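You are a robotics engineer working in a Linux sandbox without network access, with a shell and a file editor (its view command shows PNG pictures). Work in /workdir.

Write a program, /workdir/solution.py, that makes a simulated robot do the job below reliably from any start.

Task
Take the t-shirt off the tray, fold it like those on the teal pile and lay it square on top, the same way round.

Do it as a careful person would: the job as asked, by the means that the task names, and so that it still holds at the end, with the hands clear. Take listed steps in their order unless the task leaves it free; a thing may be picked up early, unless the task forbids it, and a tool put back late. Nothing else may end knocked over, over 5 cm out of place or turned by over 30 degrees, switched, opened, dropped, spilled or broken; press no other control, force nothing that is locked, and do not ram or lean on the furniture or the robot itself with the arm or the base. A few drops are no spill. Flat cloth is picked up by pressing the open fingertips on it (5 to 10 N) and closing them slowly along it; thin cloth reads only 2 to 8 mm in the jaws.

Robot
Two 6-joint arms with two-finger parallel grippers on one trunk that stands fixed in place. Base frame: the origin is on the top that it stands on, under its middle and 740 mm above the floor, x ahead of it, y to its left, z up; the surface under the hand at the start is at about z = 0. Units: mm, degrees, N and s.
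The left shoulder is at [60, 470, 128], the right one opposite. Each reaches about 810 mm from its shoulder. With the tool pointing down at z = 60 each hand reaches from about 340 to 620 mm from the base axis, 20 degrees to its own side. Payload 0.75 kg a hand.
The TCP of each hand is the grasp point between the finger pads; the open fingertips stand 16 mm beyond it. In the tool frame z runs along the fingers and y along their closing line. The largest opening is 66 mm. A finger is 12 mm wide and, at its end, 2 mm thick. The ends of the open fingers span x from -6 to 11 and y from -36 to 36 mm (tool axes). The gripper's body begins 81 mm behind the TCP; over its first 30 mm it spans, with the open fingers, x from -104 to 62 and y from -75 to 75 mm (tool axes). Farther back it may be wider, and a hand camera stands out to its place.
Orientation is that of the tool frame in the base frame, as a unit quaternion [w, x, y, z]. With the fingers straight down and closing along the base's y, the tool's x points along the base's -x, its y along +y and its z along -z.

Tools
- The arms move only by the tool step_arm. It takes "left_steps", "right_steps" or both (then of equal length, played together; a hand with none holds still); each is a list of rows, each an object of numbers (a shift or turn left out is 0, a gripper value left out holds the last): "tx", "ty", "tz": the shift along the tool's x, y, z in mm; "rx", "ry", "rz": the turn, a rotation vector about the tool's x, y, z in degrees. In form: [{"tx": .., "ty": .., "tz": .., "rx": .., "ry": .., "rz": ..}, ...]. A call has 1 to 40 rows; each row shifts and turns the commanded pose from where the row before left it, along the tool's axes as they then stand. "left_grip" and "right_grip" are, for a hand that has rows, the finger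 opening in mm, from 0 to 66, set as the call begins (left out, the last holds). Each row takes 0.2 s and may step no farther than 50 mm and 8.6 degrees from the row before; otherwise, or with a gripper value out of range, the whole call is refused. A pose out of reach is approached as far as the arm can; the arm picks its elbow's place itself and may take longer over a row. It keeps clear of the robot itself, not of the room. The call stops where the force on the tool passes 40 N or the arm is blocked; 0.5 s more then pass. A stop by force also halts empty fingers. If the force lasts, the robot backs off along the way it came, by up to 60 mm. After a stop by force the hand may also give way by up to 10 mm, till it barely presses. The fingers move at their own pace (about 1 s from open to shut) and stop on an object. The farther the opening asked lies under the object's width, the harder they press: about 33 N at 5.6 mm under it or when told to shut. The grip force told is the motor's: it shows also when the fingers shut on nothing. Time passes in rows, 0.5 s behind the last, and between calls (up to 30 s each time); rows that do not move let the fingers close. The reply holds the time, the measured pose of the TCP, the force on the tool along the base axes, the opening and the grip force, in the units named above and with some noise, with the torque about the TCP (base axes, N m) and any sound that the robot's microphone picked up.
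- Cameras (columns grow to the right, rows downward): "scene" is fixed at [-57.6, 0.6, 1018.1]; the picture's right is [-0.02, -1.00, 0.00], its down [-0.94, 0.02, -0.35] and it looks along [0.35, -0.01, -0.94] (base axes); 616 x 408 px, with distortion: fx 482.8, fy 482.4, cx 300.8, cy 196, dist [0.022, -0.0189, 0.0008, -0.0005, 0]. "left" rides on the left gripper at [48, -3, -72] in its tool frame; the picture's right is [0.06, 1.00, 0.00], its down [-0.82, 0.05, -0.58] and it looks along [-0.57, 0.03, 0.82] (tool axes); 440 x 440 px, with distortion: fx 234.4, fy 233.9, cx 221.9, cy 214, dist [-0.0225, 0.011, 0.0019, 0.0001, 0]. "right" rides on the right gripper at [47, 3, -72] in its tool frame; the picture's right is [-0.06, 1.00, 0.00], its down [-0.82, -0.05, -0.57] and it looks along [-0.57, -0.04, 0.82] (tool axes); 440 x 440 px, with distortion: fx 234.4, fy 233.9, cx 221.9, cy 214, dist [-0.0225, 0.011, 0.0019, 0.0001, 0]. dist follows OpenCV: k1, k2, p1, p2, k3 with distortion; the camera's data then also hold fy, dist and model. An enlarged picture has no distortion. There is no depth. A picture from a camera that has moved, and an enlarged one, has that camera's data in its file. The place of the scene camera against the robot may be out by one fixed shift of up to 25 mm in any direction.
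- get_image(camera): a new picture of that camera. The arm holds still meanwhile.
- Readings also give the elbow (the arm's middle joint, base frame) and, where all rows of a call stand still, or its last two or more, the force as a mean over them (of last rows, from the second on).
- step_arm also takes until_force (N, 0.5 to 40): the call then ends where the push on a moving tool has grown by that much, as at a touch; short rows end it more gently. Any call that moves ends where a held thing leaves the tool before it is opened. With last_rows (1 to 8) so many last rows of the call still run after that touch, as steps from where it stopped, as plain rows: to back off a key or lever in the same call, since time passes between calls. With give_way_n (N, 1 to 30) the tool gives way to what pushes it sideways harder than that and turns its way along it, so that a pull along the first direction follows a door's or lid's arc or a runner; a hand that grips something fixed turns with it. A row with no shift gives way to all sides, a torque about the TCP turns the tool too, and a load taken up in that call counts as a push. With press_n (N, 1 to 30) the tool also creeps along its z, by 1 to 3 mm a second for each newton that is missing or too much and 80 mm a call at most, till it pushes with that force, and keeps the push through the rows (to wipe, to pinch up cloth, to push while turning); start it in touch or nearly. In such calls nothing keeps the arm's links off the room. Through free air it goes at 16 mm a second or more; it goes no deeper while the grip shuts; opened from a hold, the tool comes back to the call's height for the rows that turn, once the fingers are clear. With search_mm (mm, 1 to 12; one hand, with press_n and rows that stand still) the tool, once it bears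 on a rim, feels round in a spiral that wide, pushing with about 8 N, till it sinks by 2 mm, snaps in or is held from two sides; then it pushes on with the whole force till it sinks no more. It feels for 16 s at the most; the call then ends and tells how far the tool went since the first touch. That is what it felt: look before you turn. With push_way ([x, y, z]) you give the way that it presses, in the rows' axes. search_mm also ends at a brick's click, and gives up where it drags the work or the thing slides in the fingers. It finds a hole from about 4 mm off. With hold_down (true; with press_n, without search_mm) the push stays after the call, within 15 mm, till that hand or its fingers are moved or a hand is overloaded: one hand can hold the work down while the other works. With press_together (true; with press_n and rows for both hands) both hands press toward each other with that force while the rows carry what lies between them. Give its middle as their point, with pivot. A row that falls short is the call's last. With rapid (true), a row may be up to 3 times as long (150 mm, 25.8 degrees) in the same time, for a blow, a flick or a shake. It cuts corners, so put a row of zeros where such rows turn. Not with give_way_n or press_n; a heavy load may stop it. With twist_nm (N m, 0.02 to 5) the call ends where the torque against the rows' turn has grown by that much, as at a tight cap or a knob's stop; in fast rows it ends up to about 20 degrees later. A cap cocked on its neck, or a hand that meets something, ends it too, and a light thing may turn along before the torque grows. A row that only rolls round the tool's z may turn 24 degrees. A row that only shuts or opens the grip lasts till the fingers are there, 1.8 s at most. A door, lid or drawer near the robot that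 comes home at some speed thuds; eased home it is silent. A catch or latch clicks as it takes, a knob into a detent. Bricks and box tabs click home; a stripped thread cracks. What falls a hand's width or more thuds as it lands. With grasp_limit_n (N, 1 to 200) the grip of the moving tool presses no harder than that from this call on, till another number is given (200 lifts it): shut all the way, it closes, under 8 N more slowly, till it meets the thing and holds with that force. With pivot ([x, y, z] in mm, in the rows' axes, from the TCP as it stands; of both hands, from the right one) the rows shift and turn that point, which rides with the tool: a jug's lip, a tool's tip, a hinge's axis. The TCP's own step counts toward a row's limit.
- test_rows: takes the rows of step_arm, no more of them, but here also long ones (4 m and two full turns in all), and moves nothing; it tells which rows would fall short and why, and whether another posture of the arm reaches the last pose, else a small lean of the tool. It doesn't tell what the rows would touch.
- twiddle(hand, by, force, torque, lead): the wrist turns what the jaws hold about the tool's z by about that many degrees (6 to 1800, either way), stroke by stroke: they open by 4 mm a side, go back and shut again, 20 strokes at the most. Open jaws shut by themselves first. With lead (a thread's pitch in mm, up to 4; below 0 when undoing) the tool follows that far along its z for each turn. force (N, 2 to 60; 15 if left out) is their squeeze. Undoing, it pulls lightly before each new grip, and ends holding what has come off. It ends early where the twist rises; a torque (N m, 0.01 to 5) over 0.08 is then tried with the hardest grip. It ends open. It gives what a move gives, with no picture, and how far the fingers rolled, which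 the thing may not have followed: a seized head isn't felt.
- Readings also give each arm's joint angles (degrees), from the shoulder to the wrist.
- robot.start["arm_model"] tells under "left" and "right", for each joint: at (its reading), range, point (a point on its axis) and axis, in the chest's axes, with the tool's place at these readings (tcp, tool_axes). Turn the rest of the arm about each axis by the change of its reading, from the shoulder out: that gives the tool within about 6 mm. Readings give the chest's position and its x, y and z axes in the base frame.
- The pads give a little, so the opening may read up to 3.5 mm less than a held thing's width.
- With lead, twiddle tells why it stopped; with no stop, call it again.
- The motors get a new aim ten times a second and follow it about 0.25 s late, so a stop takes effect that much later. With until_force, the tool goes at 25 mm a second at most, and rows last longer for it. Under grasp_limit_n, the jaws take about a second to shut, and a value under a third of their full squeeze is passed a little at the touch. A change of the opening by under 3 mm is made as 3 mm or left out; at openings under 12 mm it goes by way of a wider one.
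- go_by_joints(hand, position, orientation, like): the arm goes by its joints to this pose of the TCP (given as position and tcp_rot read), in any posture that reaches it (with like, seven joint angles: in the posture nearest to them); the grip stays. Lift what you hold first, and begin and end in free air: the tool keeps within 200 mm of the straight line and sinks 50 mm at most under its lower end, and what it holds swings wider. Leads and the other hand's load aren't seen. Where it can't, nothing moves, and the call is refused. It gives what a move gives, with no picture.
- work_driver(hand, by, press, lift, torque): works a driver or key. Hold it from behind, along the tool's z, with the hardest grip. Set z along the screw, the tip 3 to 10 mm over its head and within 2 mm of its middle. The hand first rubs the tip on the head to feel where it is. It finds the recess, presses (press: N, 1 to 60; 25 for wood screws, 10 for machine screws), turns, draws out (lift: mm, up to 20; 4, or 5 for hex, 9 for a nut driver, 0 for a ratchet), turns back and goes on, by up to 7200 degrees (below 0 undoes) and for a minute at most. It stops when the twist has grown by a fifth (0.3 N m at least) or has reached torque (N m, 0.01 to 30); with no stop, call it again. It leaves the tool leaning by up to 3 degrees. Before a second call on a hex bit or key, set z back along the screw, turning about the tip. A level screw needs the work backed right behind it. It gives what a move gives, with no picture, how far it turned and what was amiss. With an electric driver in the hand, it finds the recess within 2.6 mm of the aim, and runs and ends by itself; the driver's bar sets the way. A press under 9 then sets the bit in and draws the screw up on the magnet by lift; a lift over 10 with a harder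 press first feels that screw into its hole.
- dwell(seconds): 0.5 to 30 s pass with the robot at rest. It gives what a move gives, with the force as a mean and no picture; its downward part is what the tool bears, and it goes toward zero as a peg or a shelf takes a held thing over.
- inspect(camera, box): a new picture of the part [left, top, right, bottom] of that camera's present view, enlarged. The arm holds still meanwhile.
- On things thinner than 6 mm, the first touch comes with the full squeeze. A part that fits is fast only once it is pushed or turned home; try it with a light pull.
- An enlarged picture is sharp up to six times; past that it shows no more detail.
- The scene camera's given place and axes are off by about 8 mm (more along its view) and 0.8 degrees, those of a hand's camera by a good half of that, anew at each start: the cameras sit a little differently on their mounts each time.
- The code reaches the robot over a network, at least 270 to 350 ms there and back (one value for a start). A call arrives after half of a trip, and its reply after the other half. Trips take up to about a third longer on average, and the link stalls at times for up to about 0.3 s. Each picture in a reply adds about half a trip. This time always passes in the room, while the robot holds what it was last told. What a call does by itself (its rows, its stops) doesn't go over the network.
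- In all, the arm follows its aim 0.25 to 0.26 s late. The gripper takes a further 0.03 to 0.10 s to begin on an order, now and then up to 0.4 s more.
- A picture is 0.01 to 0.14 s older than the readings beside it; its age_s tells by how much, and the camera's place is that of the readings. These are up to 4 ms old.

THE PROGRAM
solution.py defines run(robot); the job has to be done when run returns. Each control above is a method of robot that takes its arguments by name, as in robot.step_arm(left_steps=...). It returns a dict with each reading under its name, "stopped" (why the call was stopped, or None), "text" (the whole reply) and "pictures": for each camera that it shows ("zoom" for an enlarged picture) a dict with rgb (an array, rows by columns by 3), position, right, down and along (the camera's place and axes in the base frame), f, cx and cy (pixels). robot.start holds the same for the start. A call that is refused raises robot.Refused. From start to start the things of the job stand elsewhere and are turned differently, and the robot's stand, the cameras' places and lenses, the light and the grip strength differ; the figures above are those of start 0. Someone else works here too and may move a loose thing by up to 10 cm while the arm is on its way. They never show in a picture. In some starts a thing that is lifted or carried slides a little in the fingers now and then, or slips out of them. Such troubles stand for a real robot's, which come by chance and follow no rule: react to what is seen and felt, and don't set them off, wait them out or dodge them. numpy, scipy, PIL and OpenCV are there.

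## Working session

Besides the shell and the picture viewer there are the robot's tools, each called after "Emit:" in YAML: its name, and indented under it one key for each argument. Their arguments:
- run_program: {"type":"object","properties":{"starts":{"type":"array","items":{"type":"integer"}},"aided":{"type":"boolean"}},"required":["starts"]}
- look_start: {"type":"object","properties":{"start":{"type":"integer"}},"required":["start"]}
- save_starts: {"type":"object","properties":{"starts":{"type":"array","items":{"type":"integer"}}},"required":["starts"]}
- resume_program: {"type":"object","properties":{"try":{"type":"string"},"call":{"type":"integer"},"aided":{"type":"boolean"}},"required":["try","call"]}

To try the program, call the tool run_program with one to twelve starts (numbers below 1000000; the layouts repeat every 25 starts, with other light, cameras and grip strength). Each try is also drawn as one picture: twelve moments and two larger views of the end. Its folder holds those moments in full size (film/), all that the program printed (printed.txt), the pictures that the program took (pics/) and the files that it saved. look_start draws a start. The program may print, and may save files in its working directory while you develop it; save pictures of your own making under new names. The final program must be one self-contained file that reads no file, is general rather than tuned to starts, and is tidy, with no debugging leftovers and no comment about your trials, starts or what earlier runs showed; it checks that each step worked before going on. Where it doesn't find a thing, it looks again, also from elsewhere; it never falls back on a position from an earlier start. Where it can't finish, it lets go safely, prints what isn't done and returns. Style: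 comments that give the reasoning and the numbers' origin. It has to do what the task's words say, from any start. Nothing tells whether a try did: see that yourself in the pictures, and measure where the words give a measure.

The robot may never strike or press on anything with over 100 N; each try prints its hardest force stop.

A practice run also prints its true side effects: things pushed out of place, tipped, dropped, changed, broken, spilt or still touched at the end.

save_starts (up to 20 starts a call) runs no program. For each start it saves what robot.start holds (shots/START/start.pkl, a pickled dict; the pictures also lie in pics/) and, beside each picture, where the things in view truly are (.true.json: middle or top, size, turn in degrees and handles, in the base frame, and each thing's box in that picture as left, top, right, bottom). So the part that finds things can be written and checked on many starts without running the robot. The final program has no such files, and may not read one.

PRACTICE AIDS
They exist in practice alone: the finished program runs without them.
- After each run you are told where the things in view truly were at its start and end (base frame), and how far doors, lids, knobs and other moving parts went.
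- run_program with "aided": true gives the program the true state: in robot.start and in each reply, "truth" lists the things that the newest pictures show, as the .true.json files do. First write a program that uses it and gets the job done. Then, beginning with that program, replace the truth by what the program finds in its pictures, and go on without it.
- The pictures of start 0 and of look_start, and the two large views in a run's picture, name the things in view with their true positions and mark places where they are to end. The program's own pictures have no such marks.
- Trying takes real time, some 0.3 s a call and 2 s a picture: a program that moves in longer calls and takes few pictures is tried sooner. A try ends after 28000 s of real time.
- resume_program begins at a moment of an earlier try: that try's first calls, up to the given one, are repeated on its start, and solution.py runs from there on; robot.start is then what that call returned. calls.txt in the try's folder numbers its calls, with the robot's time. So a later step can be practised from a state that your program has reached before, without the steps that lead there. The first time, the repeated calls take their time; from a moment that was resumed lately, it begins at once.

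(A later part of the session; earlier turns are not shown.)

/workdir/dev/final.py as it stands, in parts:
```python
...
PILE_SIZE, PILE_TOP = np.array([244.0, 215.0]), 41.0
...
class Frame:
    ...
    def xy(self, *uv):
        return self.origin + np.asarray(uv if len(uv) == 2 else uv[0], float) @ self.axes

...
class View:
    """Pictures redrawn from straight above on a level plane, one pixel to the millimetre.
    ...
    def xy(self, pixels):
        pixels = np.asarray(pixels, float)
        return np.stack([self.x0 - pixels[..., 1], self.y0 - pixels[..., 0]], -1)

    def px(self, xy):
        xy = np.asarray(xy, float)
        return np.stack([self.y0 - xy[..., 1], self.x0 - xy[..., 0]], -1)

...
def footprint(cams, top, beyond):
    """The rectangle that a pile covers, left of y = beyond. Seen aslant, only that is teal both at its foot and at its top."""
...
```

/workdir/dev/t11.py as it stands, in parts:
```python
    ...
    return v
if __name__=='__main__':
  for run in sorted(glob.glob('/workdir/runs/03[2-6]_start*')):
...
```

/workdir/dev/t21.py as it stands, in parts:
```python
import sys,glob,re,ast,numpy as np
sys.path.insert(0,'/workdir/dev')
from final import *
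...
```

Emit:
run_program:
  starts: [200,201,202,203,204,205,206,207,208,209,210,211]

```text
start 200: the program ran to its end; ended at 878 s after 336 calls; force stops 0; side effects: none; picture: runs/043_start200/film.png
truly, at the start (base frame, mm): teal t-shirt middle [270.0, -184.0, 32.0], its own corners (two of the hem, then the upper outer ends) [[349.0, -265.0, 6.0], [291.0, -127.0, 5.0], [286.0, -146.0, 24.0], [277.0, -273.0, 5.0]], the middle of its top edge [213.0, -143.0, 9.0], 21% lying open; folded teal t-shirt middle [321.0, 583.0, 31.0], turned 91.0 degrees; folded teal t-shirt middle [313.0, 578.0, 10.0], turned 89.0 degrees; laundry tray middle [268.0, -184.0, 11.0], turned 71.0 degrees
truly, at the end (base frame, mm): teal t-shirt middle [331.0, 592.0, 56.0], its own corners (two of the hem, then the upper outer ends) [[234.0, 509.0, 52.0], [240.0, 628.0, 51.0], [275.0, 591.0, 61.0], [266.0, 522.0, 65.0]], the middle of its top edge [210.0, 591.0, 43.0], 28% lying open; laundry tray middle [267.0, -193.0, 11.0], turned 68.0 degrees; folded teal t-shirt middle [325.0, 582.0, 31.0], turned 90.0 degrees; folded teal t-shirt middle [311.0, 578.0, 10.0], turned 90.0 degrees
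408 s, fold and stack: the shirt is not square on the pile (out by 15 mm, collar off by 4 mm, turned by 3 degrees)
510 s, spread out: stopped in row 13 (right hand): the held thing left the tool; the commanded pose is now the measured one
829 s: the shirt lies on the pile (out by 9 mm, collar off by 10 mm, turned by 1 degrees)

start 201: the program ran to its end; ended at 1239 s after 468 calls; force stops 0; side effects: none; picture: runs/043_start201/film.png
truly, at the start (base frame, mm): teal t-shirt middle [312.0, -200.0, 32.0], its own corners (two of the hem, then the upper outer ends) [[416.0, -242.0, 6.0], [308.0, -139.0, 5.0], [311.0, -158.0, 24.0], [353.0, -278.0, 5.0]], the middle of its top edge [242.0, -184.0, 9.0], 21% lying open; folded teal t-shirt middle [321.0, 583.0, 31.0], turned 91.0 degrees; folded teal t-shirt middle [313.0, 578.0, 10.0], turned 89.0 degrees; laundry tray middle [309.0, -200.0, 11.0], turned 95.0 degrees
truly, at the end (base frame, mm): teal t-shirt middle [330.0, 590.0, 56.0], its own corners (two of the hem, then the upper outer ends) [[229.0, 536.0, 47.0], [264.0, 621.0, 55.0], [269.0, 645.0, 51.0], [274.0, 578.0, 67.0]], the middle of its top edge [201.0, 595.0, 34.0], 29% lying open; laundry tray middle [326.0, -201.0, 11.0], turned 88.0 degrees; folded teal t-shirt middle [326.0, 582.0, 31.0], turned 87.0 degrees; folded teal t-shirt middle [318.0, 581.0, 10.0], turned 87.0 degrees
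397 s, fold and stack: the shirt is not square on the pile (out by 4 mm, collar off by 24 mm, turned by -5 degrees)
575 s, spread out: an arm fell short of its way
710 s, spread out: stopped in row 16 (right hand): the held thing left the tool; the commanded pose is now the measured one
1190 s: the shirt lies on the pile (out by 4 mm, collar off by 23 mm, turned by -2 degrees)

start 202: the program ran to its end; ended at 446 s after 179 calls; force stops 0; side effects: none; picture: runs/043_start202/film.png
truly, at the start (base frame, mm): teal t-shirt middle [306.0, -200.0, 32.0], its own corners (two of the hem, then the upper outer ends) [[391.0, -275.0, 6.0], [323.0, -142.0, 5.0], [319.0, -161.0, 24.0], [319.0, -288.0, 5.0]], the middle of its top edge [245.0, -163.0, 9.0], 21% lying open; folded teal t-shirt middle [321.0, 583.0, 31.0], turned 91.0 degrees; folded teal t-shirt middle [313.0, 578.0, 10.0], turned 89.0 degrees; laundry tray middle [304.0, -200.0, 11.0], turned 75.0 degrees
truly, at the end (base frame, mm): teal t-shirt middle [332.0, 587.0, 56.0], its own corners (two of the hem, then the upper outer ends) [[216.0, 509.0, 47.0], [244.0, 629.0, 49.0], [296.0, 612.0, 59.0], [308.0, 581.0, 51.0]], the middle of its top edge [211.0, 567.0, 43.0], 28% lying open; laundry tray middle [295.0, -203.0, 11.0], turned 78.0 degrees; folded teal t-shirt middle [315.0, 581.0, 31.0], turned 94.0 degrees; folded teal t-shirt middle [302.0, 575.0, 10.0], turned 92.0 degrees
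397 s: the shirt lies on the pile (out by 12 mm, collar off by 14 mm, turned by 3 degrees)

start 203: the program ran to its end; ended at 455 s after 177 calls; force stops 0; side effects: none; picture: runs/043_start203/film.png
truly, at the start (base frame, mm): teal t-shirt middle [271.0, -178.0, 32.0], its own corners (two of the hem, then the upper outer ends) [[347.0, -262.0, 6.0], [294.0, -122.0, 5.0], [288.0, -141.0, 24.0], [274.0, -267.0, 5.0]], the middle of its top edge [215.0, -134.0, 9.0], 21% lying open; folded teal t-shirt middle [321.0, 583.0, 31.0], turned 91.0 degrees; folded teal t-shirt middle [313.0, 578.0, 10.0], turned 89.0 degrees; laundry tray middle [268.0, -178.0, 11.0], turned 69.0 degrees
truly, at the end (base frame, mm): teal t-shirt middle [337.0, 598.0, 54.0], its own corners (two of the hem, then the upper outer ends) [[228.0, 530.0, 52.0], [234.0, 652.0, 49.0], [277.0, 665.0, 59.0], [283.0, 556.0, 58.0]], the middle of its top edge [218.0, 583.0, 43.0], 28% lying open; laundry tray middle [266.0, -182.0, 11.0], turned 67.0 degrees; folded teal t-shirt middle [318.0, 589.0, 31.0], turned 90.0 degrees; folded teal t-shirt middle [311.0, 587.0, 10.0], turned 89.0 degrees
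403 s: the shirt lies on the pile (out by 10 mm, collar off by 10 mm, turned by 4 degrees)

start 204: the program ran to its end; ended at 442 s after 180 calls; force stops 0; side effects: none; picture: runs/043_start204/film.png
truly, at the start (base frame, mm): teal t-shirt middle [286.0, -138.0, 32.0], its own corners (two of the hem, then the upper outer ends) [[371.0, -212.0, 6.0], [303.0, -80.0, 5.0], [299.0, -99.0, 24.0], [300.0, -226.0, 5.0]], the middle of its top edge [225.0, -101.0, 9.0], 21% lying open; folded teal t-shirt middle [321.0, 583.0, 31.0], turned 91.0 degrees; folded teal t-shirt middle [313.0, 578.0, 10.0], turned 89.0 degrees; laundry tray middle [284.0, -138.0, 11.0], turned 76.0 degrees
truly, at the end (base frame, mm): teal t-shirt middle [332.0, 582.0, 54.0], its own corners (two of the hem, then the upper outer ends) [[245.0, 498.0, 50.0], [229.0, 648.0, 46.0], [289.0, 573.0, 50.0], [269.0, 521.0, 54.0]], the middle of its top edge [203.0, 572.0, 39.0], 29% lying open; laundry tray middle [274.0, -140.0, 11.0], turned 81.0 degrees; folded teal t-shirt middle [324.0, 583.0, 31.0], turned 93.0 degrees; folded teal t-shirt middle [310.0, 576.0, 10.0], turned 91.0 degrees
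392 s: the shirt lies on the pile (out by 11 mm, collar off by 7 mm, turned by 5 degrees)

start 205: the program ran to its end; ended at 451 s after 179 calls; force stops 0; side effects: none; picture: runs/043_start205/film.png
truly, at the start (base frame, mm): teal t-shirt middle [287.0, -216.0, 32.0], its own corners (two of the hem, then the upper outer ends) [[386.0, -269.0, 6.0], [290.0, -155.0, 5.0], [291.0, -175.0, 24.0], [319.0, -299.0, 5.0]], the middle of its top edge [219.0, -193.0, 9.0], 21% lying open; folded teal t-shirt middle [321.0, 583.0, 31.0], turned 91.0 degrees; folded teal t-shirt middle [313.0, 578.0, 10.0], turned 89.0 degrees; laundry tray middle [284.0, -216.0, 11.0], turned 88.0 degrees
truly, at the end (base frame, mm): teal t-shirt middle [331.0, 587.0, 55.0], its own corners (two of the hem, then the upper outer ends) [[217.0, 538.0, 47.0], [249.0, 651.0, 50.0], [273.0, 600.0, 53.0], [274.0, 560.0, 61.0]], the middle of its top edge [204.0, 588.0, 43.0], 29% lying open; laundry tray middle [289.0, -223.0, 11.0], turned 85.0 degrees; folded teal t-shirt middle [320.0, 579.0, 31.0], turned 88.0 degrees; folded teal t-shirt middle [314.0, 578.0, 10.0], turned 87.0 degrees
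402 s: the shirt lies on the pile (out by 8 mm, collar off by 4 mm, turned by 1 degrees)

start 206: the program ran to its end; ended at 435 s after 177 calls; force stops 0; side effects: none; picture: runs/043_start206/film.png
truly, at the start (base frame, mm): teal t-shirt middle [291.0, -135.0, 32.0], its own corners (two of the hem, then the upper outer ends) [[375.0, -210.0, 6.0], [308.0, -77.0, 5.0], [304.0, -96.0, 24.0], [303.0, -223.0, 5.0]], the middle of its top edge [231.0, -97.0, 9.0], 21% lying open; folded teal t-shirt middle [321.0, 583.0, 31.0], turned 91.0 degrees; folded teal t-shirt middle [313.0, 578.0, 10.0], turned 89.0 degrees; laundry tray middle [288.0, -135.0, 11.0], turned 75.0 degrees
truly, at the end (base frame, mm): teal t-shirt middle [352.0, 591.0, 58.0], its own corners (two of the hem, then the upper outer ends) [[269.0, 505.0, 43.0], [276.0, 629.0, 57.0], [306.0, 617.0, 76.0], [293.0, 617.0, 67.0]], the middle of its top edge [228.0, 593.0, 43.0], 27% lying open; laundry tray middle [282.0, -138.0, 11.0], turned 78.0 degrees; folded teal t-shirt middle [332.0, 592.0, 31.0], turned 88.0 degrees; folded teal t-shirt middle [321.0, 587.0, 10.0], turned 89.0 degrees
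387 s: the shirt lies on the pile (out by 10 mm, collar off by 7 mm, turned by 0 degrees)

start 207: the program ran to its end; ended at 492 s after 193 calls; force stops 0; side effects: none; picture: runs/043_start207/film.png
truly, at the start (base frame, mm): teal t-shirt middle [265.0, -204.0, 32.0], its own corners (two of the hem, then the upper outer ends) [[339.0, -289.0, 6.0], [290.0, -148.0, 5.0], [284.0, -167.0, 24.0], [266.0, -293.0, 5.0]], the middle of its top edge [211.0, -158.0, 9.0], 21% lying open; folded teal t-shirt middle [321.0, 583.0, 31.0], turned 91.0 degrees; folded teal t-shirt middle [313.0, 578.0, 10.0], turned 89.0 degrees; laundry tray middle [263.0, -203.0, 11.0], turned 67.0 degrees
truly, at the end (base frame, mm): teal t-shirt middle [343.0, 580.0, 55.0], its own corners (two of the hem, then the upper outer ends) [[261.0, 502.0, 43.0], [236.0, 634.0, 46.0], [282.0, 598.0, 51.0], [276.0, 512.0, 64.0]], the middle of its top edge [213.0, 583.0, 42.0], 28% lying open; laundry tray middle [261.0, -210.0, 11.0], turned 66.0 degrees; folded teal t-shirt middle [334.0, 580.0, 31.0], turned 89.0 degrees; folded teal t-shirt middle [324.0, 577.0, 10.0], turned 89.0 degrees
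442 s: the shirt lies on the pile (out by 8 mm, collar off by 4 mm, turned by 4 degrees)

start 208: the program ran to its end; ended at 505 s after 188 calls; force stops 0; side effects: none; picture: runs/043_start208/film.png
truly, at the start (base frame, mm): teal t-shirt middle [284.0, -135.0, 32.0], its own corners (two of the hem, then the upper outer ends) [[394.0, -162.0, 6.0], [272.0, -76.0, 5.0], [277.0, -95.0, 24.0], [337.0, -207.0, 5.0]], the middle of its top edge [213.0, -131.0, 9.0], 21% lying open; folded teal t-shirt middle [321.0, 583.0, 31.0], turned 91.0 degrees; folded teal t-shirt middle [313.0, 578.0, 10.0], turned 89.0 degrees; laundry tray middle [282.0, -136.0, 11.0], turned 103.0 degrees
truly, at the end (base frame, mm): teal t-shirt middle [350.0, 586.0, 53.0], its own corners (two of the hem, then the upper outer ends) [[252.0, 481.0, 42.0], [269.0, 634.0, 48.0], [280.0, 633.0, 51.0], [268.0, 548.0, 45.0]], the middle of its top edge [216.0, 603.0, 42.0], 30% lying open; laundry tray middle [292.0, -140.0, 11.0], turned 101.0 degrees; folded teal t-shirt middle [337.0, 582.0, 31.0], turned 87.0 degrees; folded teal t-shirt middle [327.0, 579.0, 10.0], turned 87.0 degrees
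450 s: the shirt lies on the pile (out by 10 mm, collar off by 19 mm, turned by -3 degrees)

start 209: the program ran to its end; ended at 467 s after 184 calls; force stops 0; side effects: none; picture: runs/043_start209/film.png
truly, at the start (base frame, mm): teal t-shirt middle [264.0, -205.0, 32.0], its own corners (two of the hem, then the upper outer ends) [[371.0, -240.0, 6.0], [257.0, -145.0, 5.0], [261.0, -164.0, 24.0], [310.0, -281.0, 5.0]], the middle of its top edge [194.0, -194.0, 9.0], 21% lying open; folded teal t-shirt middle [321.0, 583.0, 31.0], turned 91.0 degrees; folded teal t-shirt middle [313.0, 578.0, 10.0], turned 89.0 degrees; laundry tray middle [262.0, -206.0, 11.0], turned 98.0 degrees
truly, at the end (base frame, mm): teal t-shirt middle [333.0, 600.0, 55.0], its own corners (two of the hem, then the upper outer ends) [[224.0, 534.0, 44.0], [246.0, 680.0, 46.0], [283.0, 643.0, 59.0], [258.0, 555.0, 66.0]], the middle of its top edge [208.0, 599.0, 44.0], 29% lying open; laundry tray middle [270.0, -208.0, 11.0], turned 95.0 degrees; folded teal t-shirt middle [325.0, 591.0, 31.0], turned 89.0 degrees; folded teal t-shirt middle [317.0, 590.0, 10.0], turned 88.0 degrees
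218 s, fold sleeve: there is nothing in the fingers
417 s: the shirt lies on the pile (out by 11 mm, collar off by 8 mm, turned by 0 degrees)

start 210: the program ran to its end; ended at 1595 s after 552 calls; force stops 0; side effects: none; picture: runs/043_start210/film.png
truly, at the start (base frame, mm): teal t-shirt middle [298.0, -133.0, 32.0], its own corners (two of the hem, then the upper outer ends) [[408.0, -153.0, 6.0], [282.0, -74.0, 5.0], [289.0, -92.0, 24.0], [354.0, -201.0, 5.0]], the middle of its top edge [226.0, -131.0, 9.0], 21% lying open; folded teal t-shirt middle [321.0, 583.0, 31.0], turned 91.0 degrees; folded teal t-shirt middle [313.0, 578.0, 10.0], turned 89.0 degrees; laundry tray middle [295.0, -134.0, 11.0], turned 106.0 degrees
truly, at the end (base frame, mm): teal t-shirt middle [342.0, 581.0, 54.0], its own corners (two of the hem, then the upper outer ends) [[259.0, 514.0, 48.0], [256.0, 681.0, 42.0], [268.0, 601.0, 47.0], [303.0, 582.0, 50.0]], the middle of its top edge [209.0, 575.0, 31.0], 30% lying open; laundry tray middle [306.0, -122.0, 11.0], turned 100.0 degrees; folded teal t-shirt middle [339.0, 575.0, 31.0], turned 91.0 degrees; folded teal t-shirt middle [324.0, 569.0, 10.0], turned 90.0 degrees
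247 s, spread out: stopped in row 9 (right hand): the held thing left the tool; the commanded pose is now the measured one
302 s, spread out: an arm fell short of its way
806 s, halve: the sides are not folded straight
809 s, halve: the sides are not folded straight
812 s, halve: the sides are not folded straight
812 s, fold and stack: the sides are not folded straight
1180 s, spread out: there is nothing in the fingers
1543 s: the shirt lies on the pile (out by 12 mm, collar off by 21 mm, turned by 5 degrees)

start 211: the program ran to its end; ended at 443 s after 180 calls; force stops 0; side effects: none; picture: runs/043_start211/film.png
truly, at the start (base frame, mm): teal t-shirt middle [315.0, -205.0, 32.0], its own corners (two of the hem, then the upper outer ends) [[423.0, -237.0, 6.0], [306.0, -145.0, 5.0], [311.0, -164.0, 24.0], [364.0, -279.0, 5.0]], the middle of its top edge [245.0, -196.0, 9.0], 21% lying open; folded teal t-shirt middle [321.0, 583.0, 31.0], turned 91.0 degrees; folded teal t-shirt middle [313.0, 578.0, 10.0], turned 89.0 degrees; laundry tray middle [313.0, -206.0, 11.0], turned 100.0 degrees
truly, at the end (base frame, mm): teal t-shirt middle [337.0, 590.0, 55.0], its own corners (two of the hem, then the upper outer ends) [[239.0, 548.0, 49.0], [244.0, 647.0, 48.0], [281.0, 655.0, 63.0], [280.0, 559.0, 61.0]], the middle of its top edge [213.0, 592.0, 43.0], 28% lying open; laundry tray middle [311.0, -211.0, 11.0], turned 100.0 degrees; folded teal t-shirt middle [326.0, 587.0, 31.0], turned 87.0 degrees; folded teal t-shirt middle [319.0, 587.0, 10.0], turned 86.0 degrees
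395 s: the shirt lies on the pile (out by 7 mm, collar off by 6 mm, turned by 1 degrees)
```

```bash
cd /workdir; ls runs/043_start200 runs/043_start200/film; ls runs/043_start200/pics | tail -12; python3 - <<'EOF'
import numpy as np
E={200:([331,592],[[234,509],[240,628]],[210,591],[325,582,90],[311,578,90]),
201:([330,590],[[229,536],[264,621]],[201,595],[326,582,87],[318,581,87]),
202:([332,587],[[216,509],[244,629]],[211,567],[315,581,94],[302,575,92]),
203:([337,598],[[228,530],[234,652]],[218,583],[318,589,90],[311,587,89]),
204:([332,582],[[245,498],[229,648]],[203,572],[324,583,93],[310,576,91]),
205:([331,587],[[217,538],[249,651]],[204,588],[320,579,88],[314,578,87]),
206:([352,591],[[269,505],[276,629]],[228,593],[332,592,88],[321,587,89]),
207:([343,580],[[261,502],[236,634]],[213,583],[334,580,89],[324,577,89]),
208:([350,586],[[252,481],[269,634]],[216,603],[337,582,87],[327,579,87]),
209:([333,600],[[224,534],[246,680]],[208,599],[325,591,89],[317,590,88]),
210:([342,581],[[259,514],[256,681]],[209,575],[339,575,91],[324,569,90]),
211:([337,590],[[239,548],[244,647]],[213,592],[326,587,87],[319,587,86])}
for k,(m,h,n,p,q) in E.items():
    a=np.radians(p[2]-90); R=np.array([[np.cos(a),np.sin(a)],[-np.sin(a),np.cos(a)]])
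    f=lambda x:((np.array(x)-p[:2])@R.T).round().tolist()
    print(k,'mid',f(m),'neck',f(n),'hem',f(h),'pile moved',round(np.hypot(p[0]-321,p[1]-583)),round(np.hypot(q[0]-313,q[1]-578)))
EOF
```

```text
runs/043_start200:
calls.txt
film
film.png
pics
printed.txt
solution.py

runs/043_start200/film:
00_0s.png
01_34s.png
02_67s.png
03_107s.png
04_163s.png
05_232s.png
06_319s.png
07_446s.png
08_601s.png
09_710s.png
10_794s.png
11_878s.png
366_zoom.json
366_zoom.png
373_scene.json
373_scene.png
375_left.json
375_left.png
377_left.json
377_left.png
379_left.json
379_left.png
386_zoom.json
386_zoom.png
200 mid [6.0, 10.0] neck [-115.0, 9.0] hem [[-91.0, -73.0], [-85.0, 46.0]] pile moved 4 2
201 mid [4.0, 8.0] neck [-126.0, 6.0] hem [[-94.0, -51.0], [-64.0, 36.0]] pile moved 5 6
202 mid [17.0, 5.0] neck [-105.0, -7.0] hem [[-104.0, -65.0], [-67.0, 53.0]] pile moved 6 11
203 mid [19.0, 9.0] neck [-100.0, -6.0] hem [[-90.0, -59.0], [-84.0, 63.0]] pile moved 7 9
204 mid [8.0, -1.0] neck [-121.0, -5.0] hem [[-83.0, -81.0], [-91.0, 70.0]] pile moved 3 4
205 mid [11.0, 8.0] neck [-116.0, 5.0] hem [[-102.0, -45.0], [-73.0, 69.0]] pile moved 4 1
206 mid [20.0, -0.0] neck [-104.0, -3.0] hem [[-60.0, -89.0], [-57.0, 35.0]] pile moved 14 12
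207 mid [9.0, 0.0] neck [-121.0, 1.0] hem [[-72.0, -79.0], [-99.0, 52.0]] pile moved 13 11
208 mid [13.0, 5.0] neck [-122.0, 15.0] hem [[-80.0, -105.0], [-71.0, 48.0]] pile moved 16 14
209 mid [8.0, 9.0] neck [-117.0, 6.0] hem [[-100.0, -59.0], [-81.0, 88.0]] pile moved 9 13
210 mid [3.0, 6.0] neck [-130.0, 2.0] hem [[-81.0, -60.0], [-81.0, 107.0]] pile moved 20 14
211 mid [11.0, 4.0] neck [-113.0, -1.0] hem [[-85.0, -43.0], [-85.0, 56.0]] pile moved 6 11
```

View /workdir/runs/043_start210/film.png

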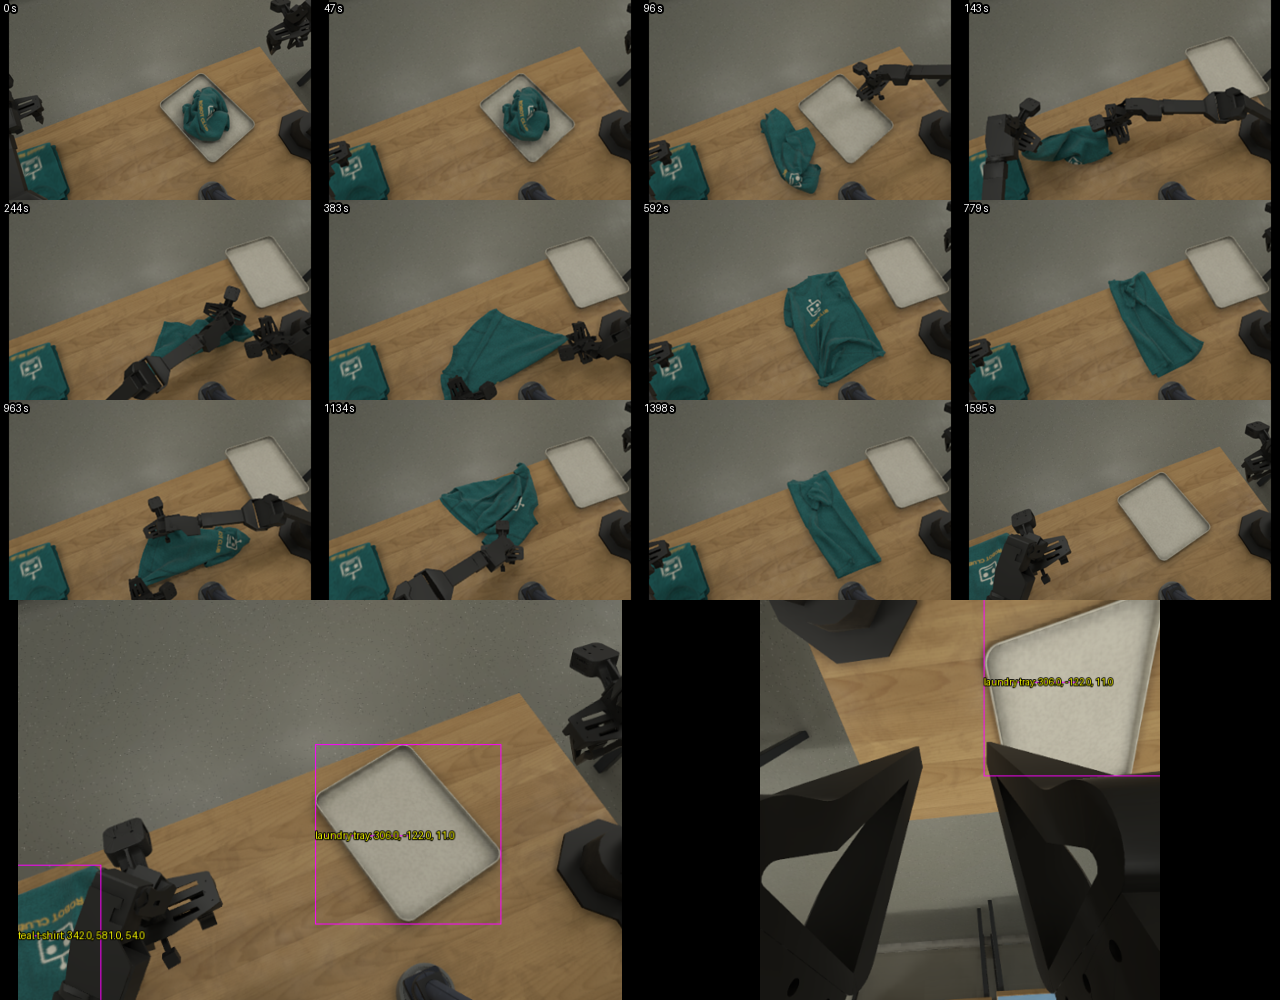

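```bash
cd /workdir; cat > dev/ends.py <<'EOF'
import sys,glob,os,numpy as np,cv2
run=sys.argv[1]; which=sys.argv[2]
tiles=[]
for d in sorted(glob.glob(f'/workdir/runs/{run}_start*')):
    L=sorted(glob.glob(d+'/pics/*_left.png'))
    if which=='left':
        im=cv2.imread(L[-2])[:330]
        im=cv2.resize(im,(440,330))
    else:
        n=int(os.path.basename(L[-3])[:3])
        Z=[z for z in sorted(glob.glob(d+'/pics/*_zoom.png')) if int(os.path.basename(z)[:3])<n]
        im=cv2.imread(Z[-1]); s=400/max(im.shape[:2]); im=cv2.resize(im,None,fx=s,fy=s,interpolation=cv2.INTER_AREA)
        im=cv2.copyMakeBorder(im,0,400-im.shape[0],0,400-im.shape[1],cv2.BORDER_CONSTANT)
    im=np.clip(im*(150/np.percentile(im,85)),0,255).astype(np.uint8)
    cv2.putText(im,d.split('start')[-1],(5,22),0,0.7,(0,255,255),2); tiles.append(im)
while len(tiles)%4: tiles.append(tiles[0]*0)
cv2.imwrite(sys.argv[3],np.vstack([np.hstack(tiles[i:i+4]) for i in range(0,len(tiles),4)]))
EOF
python3 dev/ends.py 043 zoom v.png; python3 dev/ends.py 043 left v2.png
```

```text
(no output)
```

View /workdir/v.png

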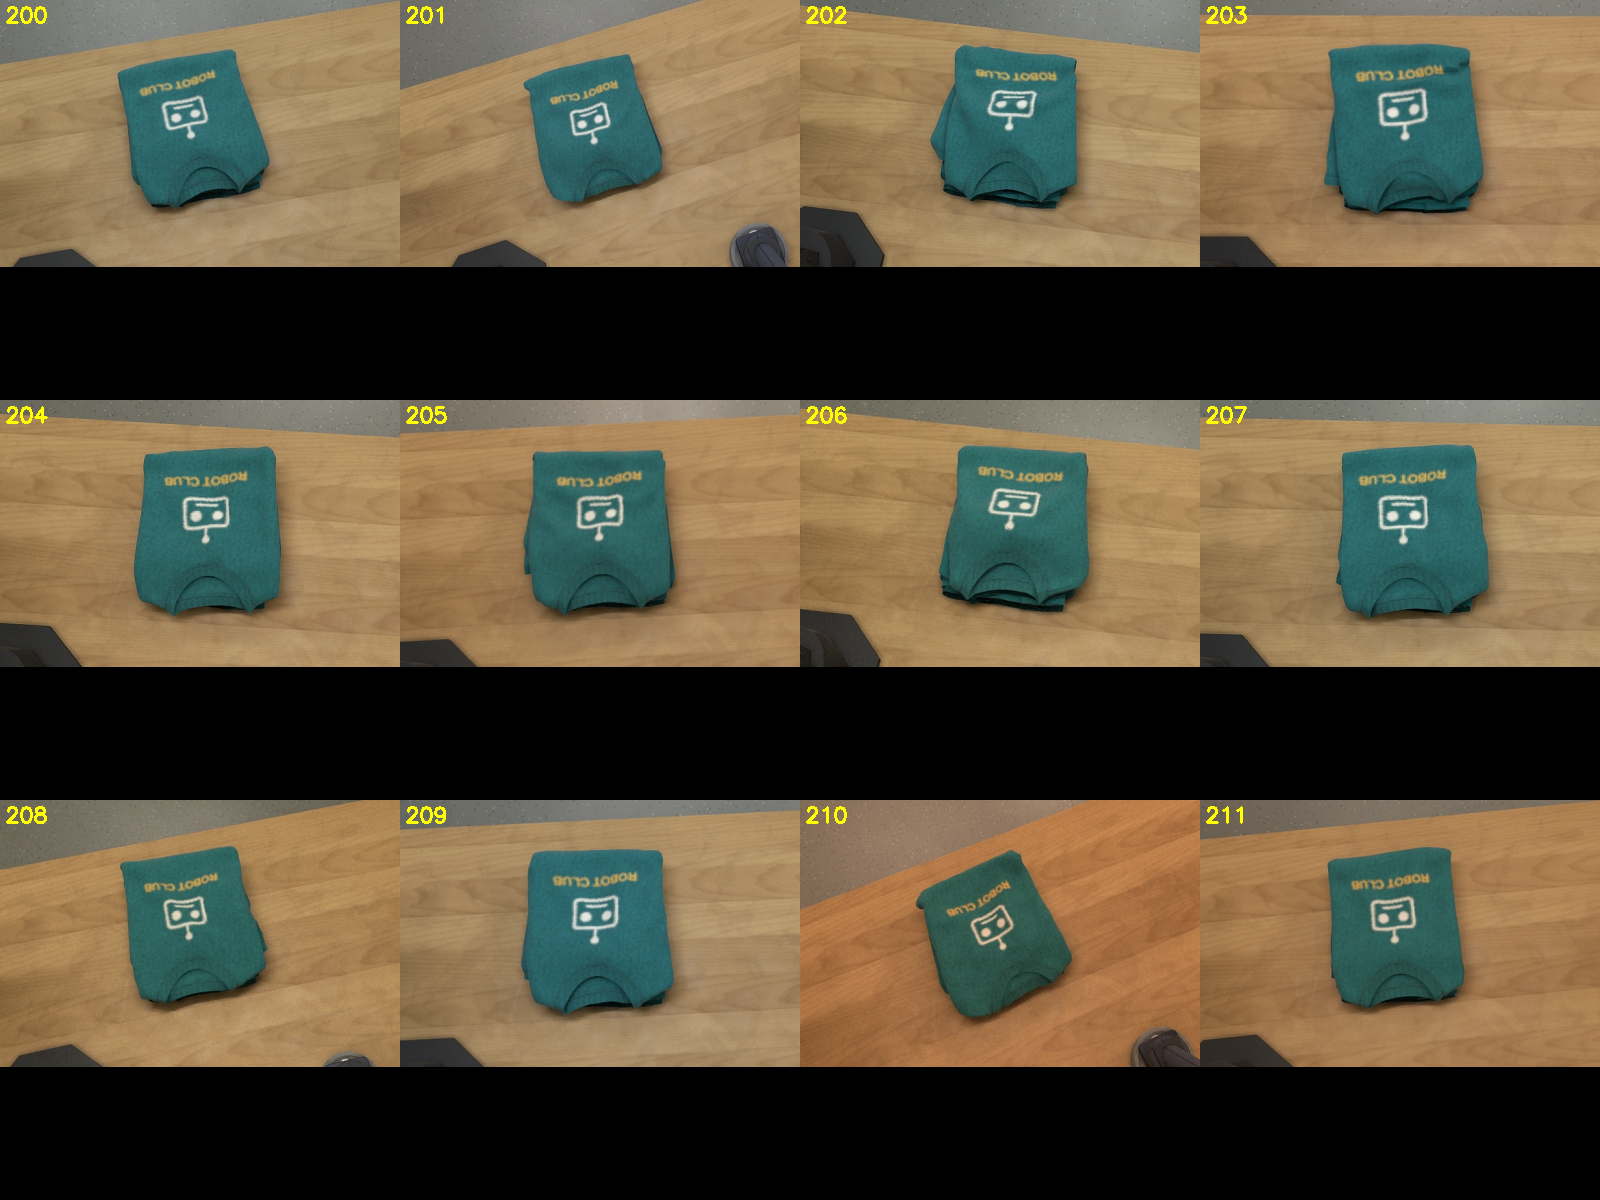

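View /workdir/v2.png

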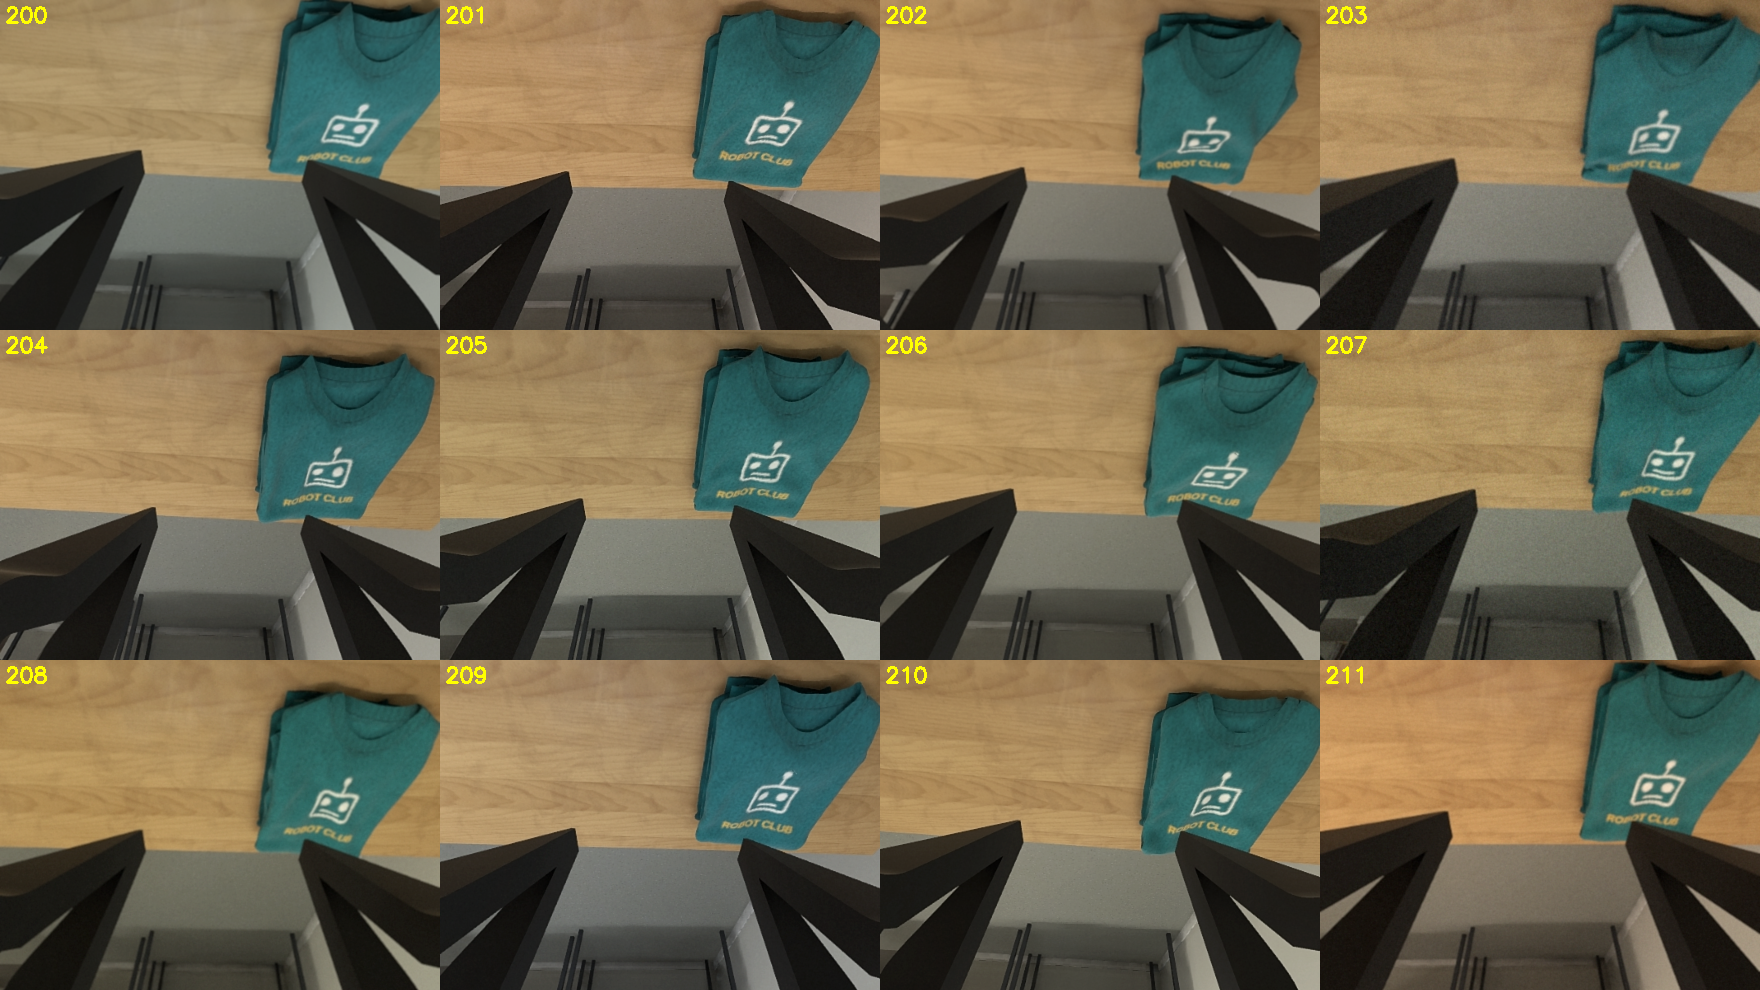

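```bash
cd /workdir; head -c 700 runs/043_start202/pics/$(ls runs/043_start202/pics | grep zoom.json | tail -1); echo; tail -42 runs/043_start202/calls.txt | cut -c1-150; ls runs/043_start202/pics | grep png | tail -18
```

```text
{"position": [11.3, -64.1, 1093.7], "right": [0.1173, -0.9931, 0.0], "down": [-0.943, -0.1114, -0.3136], "along": [0.3114, 0.0368, -0.9496], "f": 772.1, "cx": 216.7, "cy": 106.2, "age_s": 0.037}
138 337.0 s step_arm
139 337.4 s get_image
140 340.6 s step_arm
141 346.0 s step_arm
142 348.5 s step_arm
143 350.3 s step_arm
144 357.1 s step_arm
145 358.9 s step_arm
146 362.6 s step_arm
147 363.0 s inspect
148 363.6 s inspect
149 368.5 s step_arm
150 371.0 s step_arm
151 374.1 s step_arm
152 377.6 s step_arm
153 382.1 s step_arm
154 388.3 s step_arm
155 388.7 s inspect
156 390.1 s step_arm
157 392.5 s step_arm
158 397.2 s step_arm
159 397.5 s inspect
160 403.5 s step_arm
161 406.0 s step_arm
162 412.7 s step_arm
163 414.5 s step_arm
164 418.4 s step_arm
165 418.8 s get_image
166 421.2 s step_arm
167 421.5 s get_image
168 424.5 s step_arm
169 424.9 s get_image
170 427.9 s step_arm
171 428.2 s get_image
172 431.4 s step_arm
173 434.2 s step_arm
174 435.9 s step_arm
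175 439.4 s step_arm
176 440.8 s step_arm
177 443.5 s step_arm
178 443.8 s inspect
179 446.2 s step_arm
142_zoom.png
146_zoom.png
152_zoom.png
156_zoom.png
166_zoom.png
167_scene.png
169_left.png
171_left.png
173_left.png
182_zoom.png
183_zoom.png
192_zoom.png
196_zoom.png
203_scene.png
205_left.png
207_left.png
209_left.png
217_zoom.png
```

```bash
cd /workdir; cat dev/t10.py | head -60; cat dev/dbg.py | head -70
```

```text
from mock import *
import os; os.makedirs('/tmp/mock_start21',exist_ok=True); os.chdir('/tmp/mock_start21'); open('log.txt','w')
import final,dbg; from final import *
dbg.hook(final)
final.fingertip_pixel=lambda cam,tcp,rot: project(cam,tcp+rot@TIP)
D='/workdir/runs/024_start21/dbg/'
m=Mock(int(sys.argv[1])); j=Job(m); j.calibrate(); j.attempt=0
def scene(*p,pile=(10,420)):
    m.clear(); m.put(D+'135_pile.pkl',pile); [m.put(x) for x in p]
scene(); m.tray(265,-170); j.find_tray(); scene(D+'025_heap.pkl'); j.find_pile(); j.lift_heap(25); scene(); m.tray(365,-490); j.attempt=2; j.find_tray(); print(j.tray.origin,j.tray.angle); j.attempt=0
scene(D+'042_state.pkl'); m.tray(265,-170); j.clear_tray()
def once(done):
    view,mask=j.find_shirt(); fu=view.printed(mask).sum()>500; print(j.spread_out(view,mask,measure_laid(view.points(mask)) if done and not fu else None,fu,done))
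scene(D+'042_state.pkl'); once([])
scene('/workdir/runs/025_start21/dbg/082_diag.pkl'); print(j.shake_out(([300,100],0)))
scene('/workdir/runs/024_start7/dbg/080_diag.pkl'); print(j.shake_out(([300,100],0)))
scene(D+'055_diag.pkl'); print(j.shake_out(([300,100],0)))
scene(D+'067_state.pkl'); once([])
scene(D+'078_state.pkl'); once(['hem'])
scene('/workdir/runs/031_start115/dbg/235_state.pkl'); rl=j.release; j.release=lambda *a,**k:(rl(*a,**k),scene(),m.put('/workdir/runs/031_start121/dbg/181_state.pkl',(-70,-130))); once(['hem']); j.release=rl
scene(D+'078_state.pkl')
try: print('flatten', j.flatten(['hem']))
except Trouble as e: print('flatten:',e)
fs,hv=j.fold_sleeve,j.halve
def a(*x):
    fs(*x)
    if x[0]=='right': scene(); m.put(D+'119_side.pkl',(0,30))
def b(*x): hv(*x); scene(); m.put(D+'128_packet.pkl',(0,30))
j.fold_sleeve,j.halve=a,b
j.strict=False; sh=measure_laid((lambda v,m:v.points(m))(*j.find_shirt())); j.fold(sh)
pp=j.push_pile
def c(g): pp(g); scene(pile=(10,int(g.origin[1]-162))); m.put(D+'128_packet.pkl',(0,30)) if g.origin[1]<400 else 0
j.push_pile=c
j.attempt=0
j.fetch_pile(); vp=j.view_pile; j.view_pile=lambda *a,**k:(m.clear(),m.put(D+'147_placed.pkl',(10,30)),vp(*a,**k))[-1]; j.place(sh); m.clear(); m.put(D+'147_placed.pkl',(10,30)); j.retry(1,lambda:None);
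try: j.judge()
except Trouble as e: print(e)
co=j.carry_off; j.carry_off=lambda *a:(co(*a),m.put(D+'025_heap.pkl')); j.clear_pile(); j.retry(1,j.return_pile)
m.tray(265,-170); j.return_tray(); j.withdraw(); print('done',m.calls)
"""development hooks: logging, drawings, checkpoints"""
import os,time,pickle,glob,numpy as np,cv2
T0=time.time(); CUR=[None]
np.set_printoptions(precision=1,suppress=True,linewidth=200)
def start_no(): return int(os.getcwd().split('start')[-1].split('_')[0])
def note(*a):
    r=CUR[0]
    with open('log.txt','a') as f: print(f"[{r.n} {r.now['clock']:.0f}s {time.time()-T0:.0f}r]" if r else '',*a,file=f)
def show(name,view,*marks,lines=(),mask=None):
    os.makedirs('dbg',exist_ok=True); r=CUR[0]; stem=f'dbg/{r.n:03d}_{name}'
    im=view.rgb*(110/max(np.median(view.rgb[view.seen]),1e-3)); im=np.clip(im,0,255).astype(np.uint8).copy()
    pickle.dump(dict(rgb=np.clip(view.rgb*(1 if view.rgb.max()>20 else 100),0,255).astype(np.uint8),x0=view.x0,y0=view.y0,truth=r.truth,tips={h:r.tip(h) for h in r.goal},scale=1 if view.rgb.max()>20 else 100),open(stem+'.pkl','wb'))
    P=lambda p:tuple(int(v) for v in view.px(np.asarray(p,float)[:2]))
    for a in range(-100,700,100):
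        for b in range(-600,900,100): cv2.drawMarker(im,P([a,b]),(255,255,255) if b else (0,0,0),0,6)
    if mask is not None: cv2.drawContours(im,cv2.findContours(mask.astype(np.uint8),cv2.RETR_EXTERNAL,1)[0],-1,(255,0,255),1)
    for l in lines: cv2.polylines(im,[np.int32(view.px(np.asarray(l)[:,:2]).round())],True,(255,255,0),1)
    for m in marks: cv2.circle(im,P(m),7,(255,0,0),2)
    for t in r.truth or []:
        if t['name']=='teal t-shirt':
            for s,p in zip('HHSSN',t['own_corners']+[t['neck']]):
                if p[2]<70: cv2.putText(im,s,(P(p)[0]-6,P(p)[1]+6),0,.6,(255,255,255),2)
    cv2.imwrite(stem+'.png',im[:,:,::-1])
def hook(*mods):
    for m in mods: m.note=note; m.show=show
    Rig=mods[0].Rig; old=Rig.call; init=Rig.__init__
    def __init__(s,robot):
        s.n=0; s.truth=robot.start.get('truth'); CUR[0]=s; init(s,robot)
    def call(s,name,**k):
        r=old(s,name,**k); s.n+=1
        if r.get('truth'): s.truth=r['truth']
        if name=='step_arm':
            x=[l for l in r['text'].split('\n') if not l.startswith(('left_','right_','chest','clock')) and 'joints allow' not in l]
            note('  ',*[f"{h[0]} {s.where(h)[0]} F{np.array(r[h+'_contact_force'])} g{r[h+'_finger_gap']}/{r[h+'_finger_force']:.0f}" for h in ('left','right') if h+'_steps' in k],*x)
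        return r
    Rig.__init__=__init__; Rig.call=call
def save(s,name):
    d={k:v for k,v in s.__dict__.items() if k!='robot'}; pickle.dump(d,open(f'st_{s.n}.pkl','wb')); note('CK',name,'call',s.n,truth(s))
def restore(cls,robot,path):
    s=cls.__new__(cls); s.__dict__.update(pickle.load(open(path,'rb'))); s.robot=robot; CUR[0]=s
    if 'left_position' in robot.start: s.now=robot.start
    return s
def truth(s):
    t=[t for t in s.truth or [] if t['name']=='teal t-shirt']
    return str({k:t[0].get(k) for k in ('own_corners','neck','lies_open','top_z')}).replace('.0','') if t else ''
```

```bash
cd /workdir; cat > dev/ends2.py <<'EOF'
import sys,glob,os,json,numpy as np,cv2
sys.path.insert(0,'/workdir/dev')
from final import *
def load(p):
    c={k:(np.array(v,float) if isinstance(v,list) else v) for k,v in json.load(open(p[:-4]+'.json')).items()}
    c['rgb']=cv2.imread(p)[:,:,::-1].copy(); return c
num=lambda p:int(os.path.basename(p).split('_')[0])
def placements(d):
    Z=sorted(glob.glob(d+'/pics/*_zoom.png'),key=num); L=sorted(glob.glob(d+'/pics/*_left.png'),key=num)
    Z=[z for z in Z if num(z)<num(L[-3])]
    back=[l for l in L if num(l)<num(Z[-1])][-1]
    return [z for z in Z if num(z)>num(back)], [z for z in Z if num(z)<num(back)][-1]
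if __name__=='__main__':
    tiles=[]
    for d in sorted(glob.glob(f'/workdir/runs/{sys.argv[1]}_start*')):
        Z,packet=placements(d)
        pile=footprint([load(Z[0])],PILE_TOP,60)
        x,y=pile.origin
        v=View([load(Z[-1])],62,(x-160,x+160),(y-160,y+160))
        im=np.clip(v.rgb*(150/np.percentile(v.rgb,85)),0,255).astype(np.uint8)
        im=cv2.resize(im,None,fx=1.3,fy=1.3,interpolation=cv2.INTER_CUBIC)
        for grow,col in ((0,(255,255,0)),(15,(255,0,0))):
            box=pile.xy(np.array([[1,1],[1,-1],[-1,-1],[-1,1]])*(PILE_SIZE/2+grow))
            cv2.polylines(im,[np.int32(v.px(box)*1.3)],True,col,1)
        cv2.putText(im,d.split('start')[-1],(5,22),0,0.7,(255,255,0),2); tiles.append(im[:416,:416,::-1])
        print(d[-3:],len(Z),pile.origin.round(),round(pile.angle,1),pile.size.round())
    while len(tiles)%4: tiles.append(tiles[0]*0)
    cv2.imwrite('/workdir/v.png',np.vstack([np.hstack(tiles[i:i+4]) for i in range(0,len(tiles),4)]))
EOF
python3 dev/ends2.py 043
```

```text
200 4 [335. 191.] 2.1 [239. 209.]
201 4 [302. 214.] 0.5 [238. 212.]
202 4 [325. 209.] 0.4 [236. 212.]
203 4 [315. 204.] 0.7 [234. 212.]
204 4 [329. 195.] 2.3 [239. 214.]
205 4 [311. 192.] 0.0 [230. 206.]
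206 4 [328. 226.] 0.0 [237. 211.]
207 5 [318. 193.] 0.8 [233. 210.]
208 6 [333. 184.] 0.0 [230. 208.]
209 4 [322. 193.] 0.0 [233. 210.]
210 5 [308. 188.] 0.8 [229. 210.]
211 4 [304. 174.] -0.8 [233. 211.]
```

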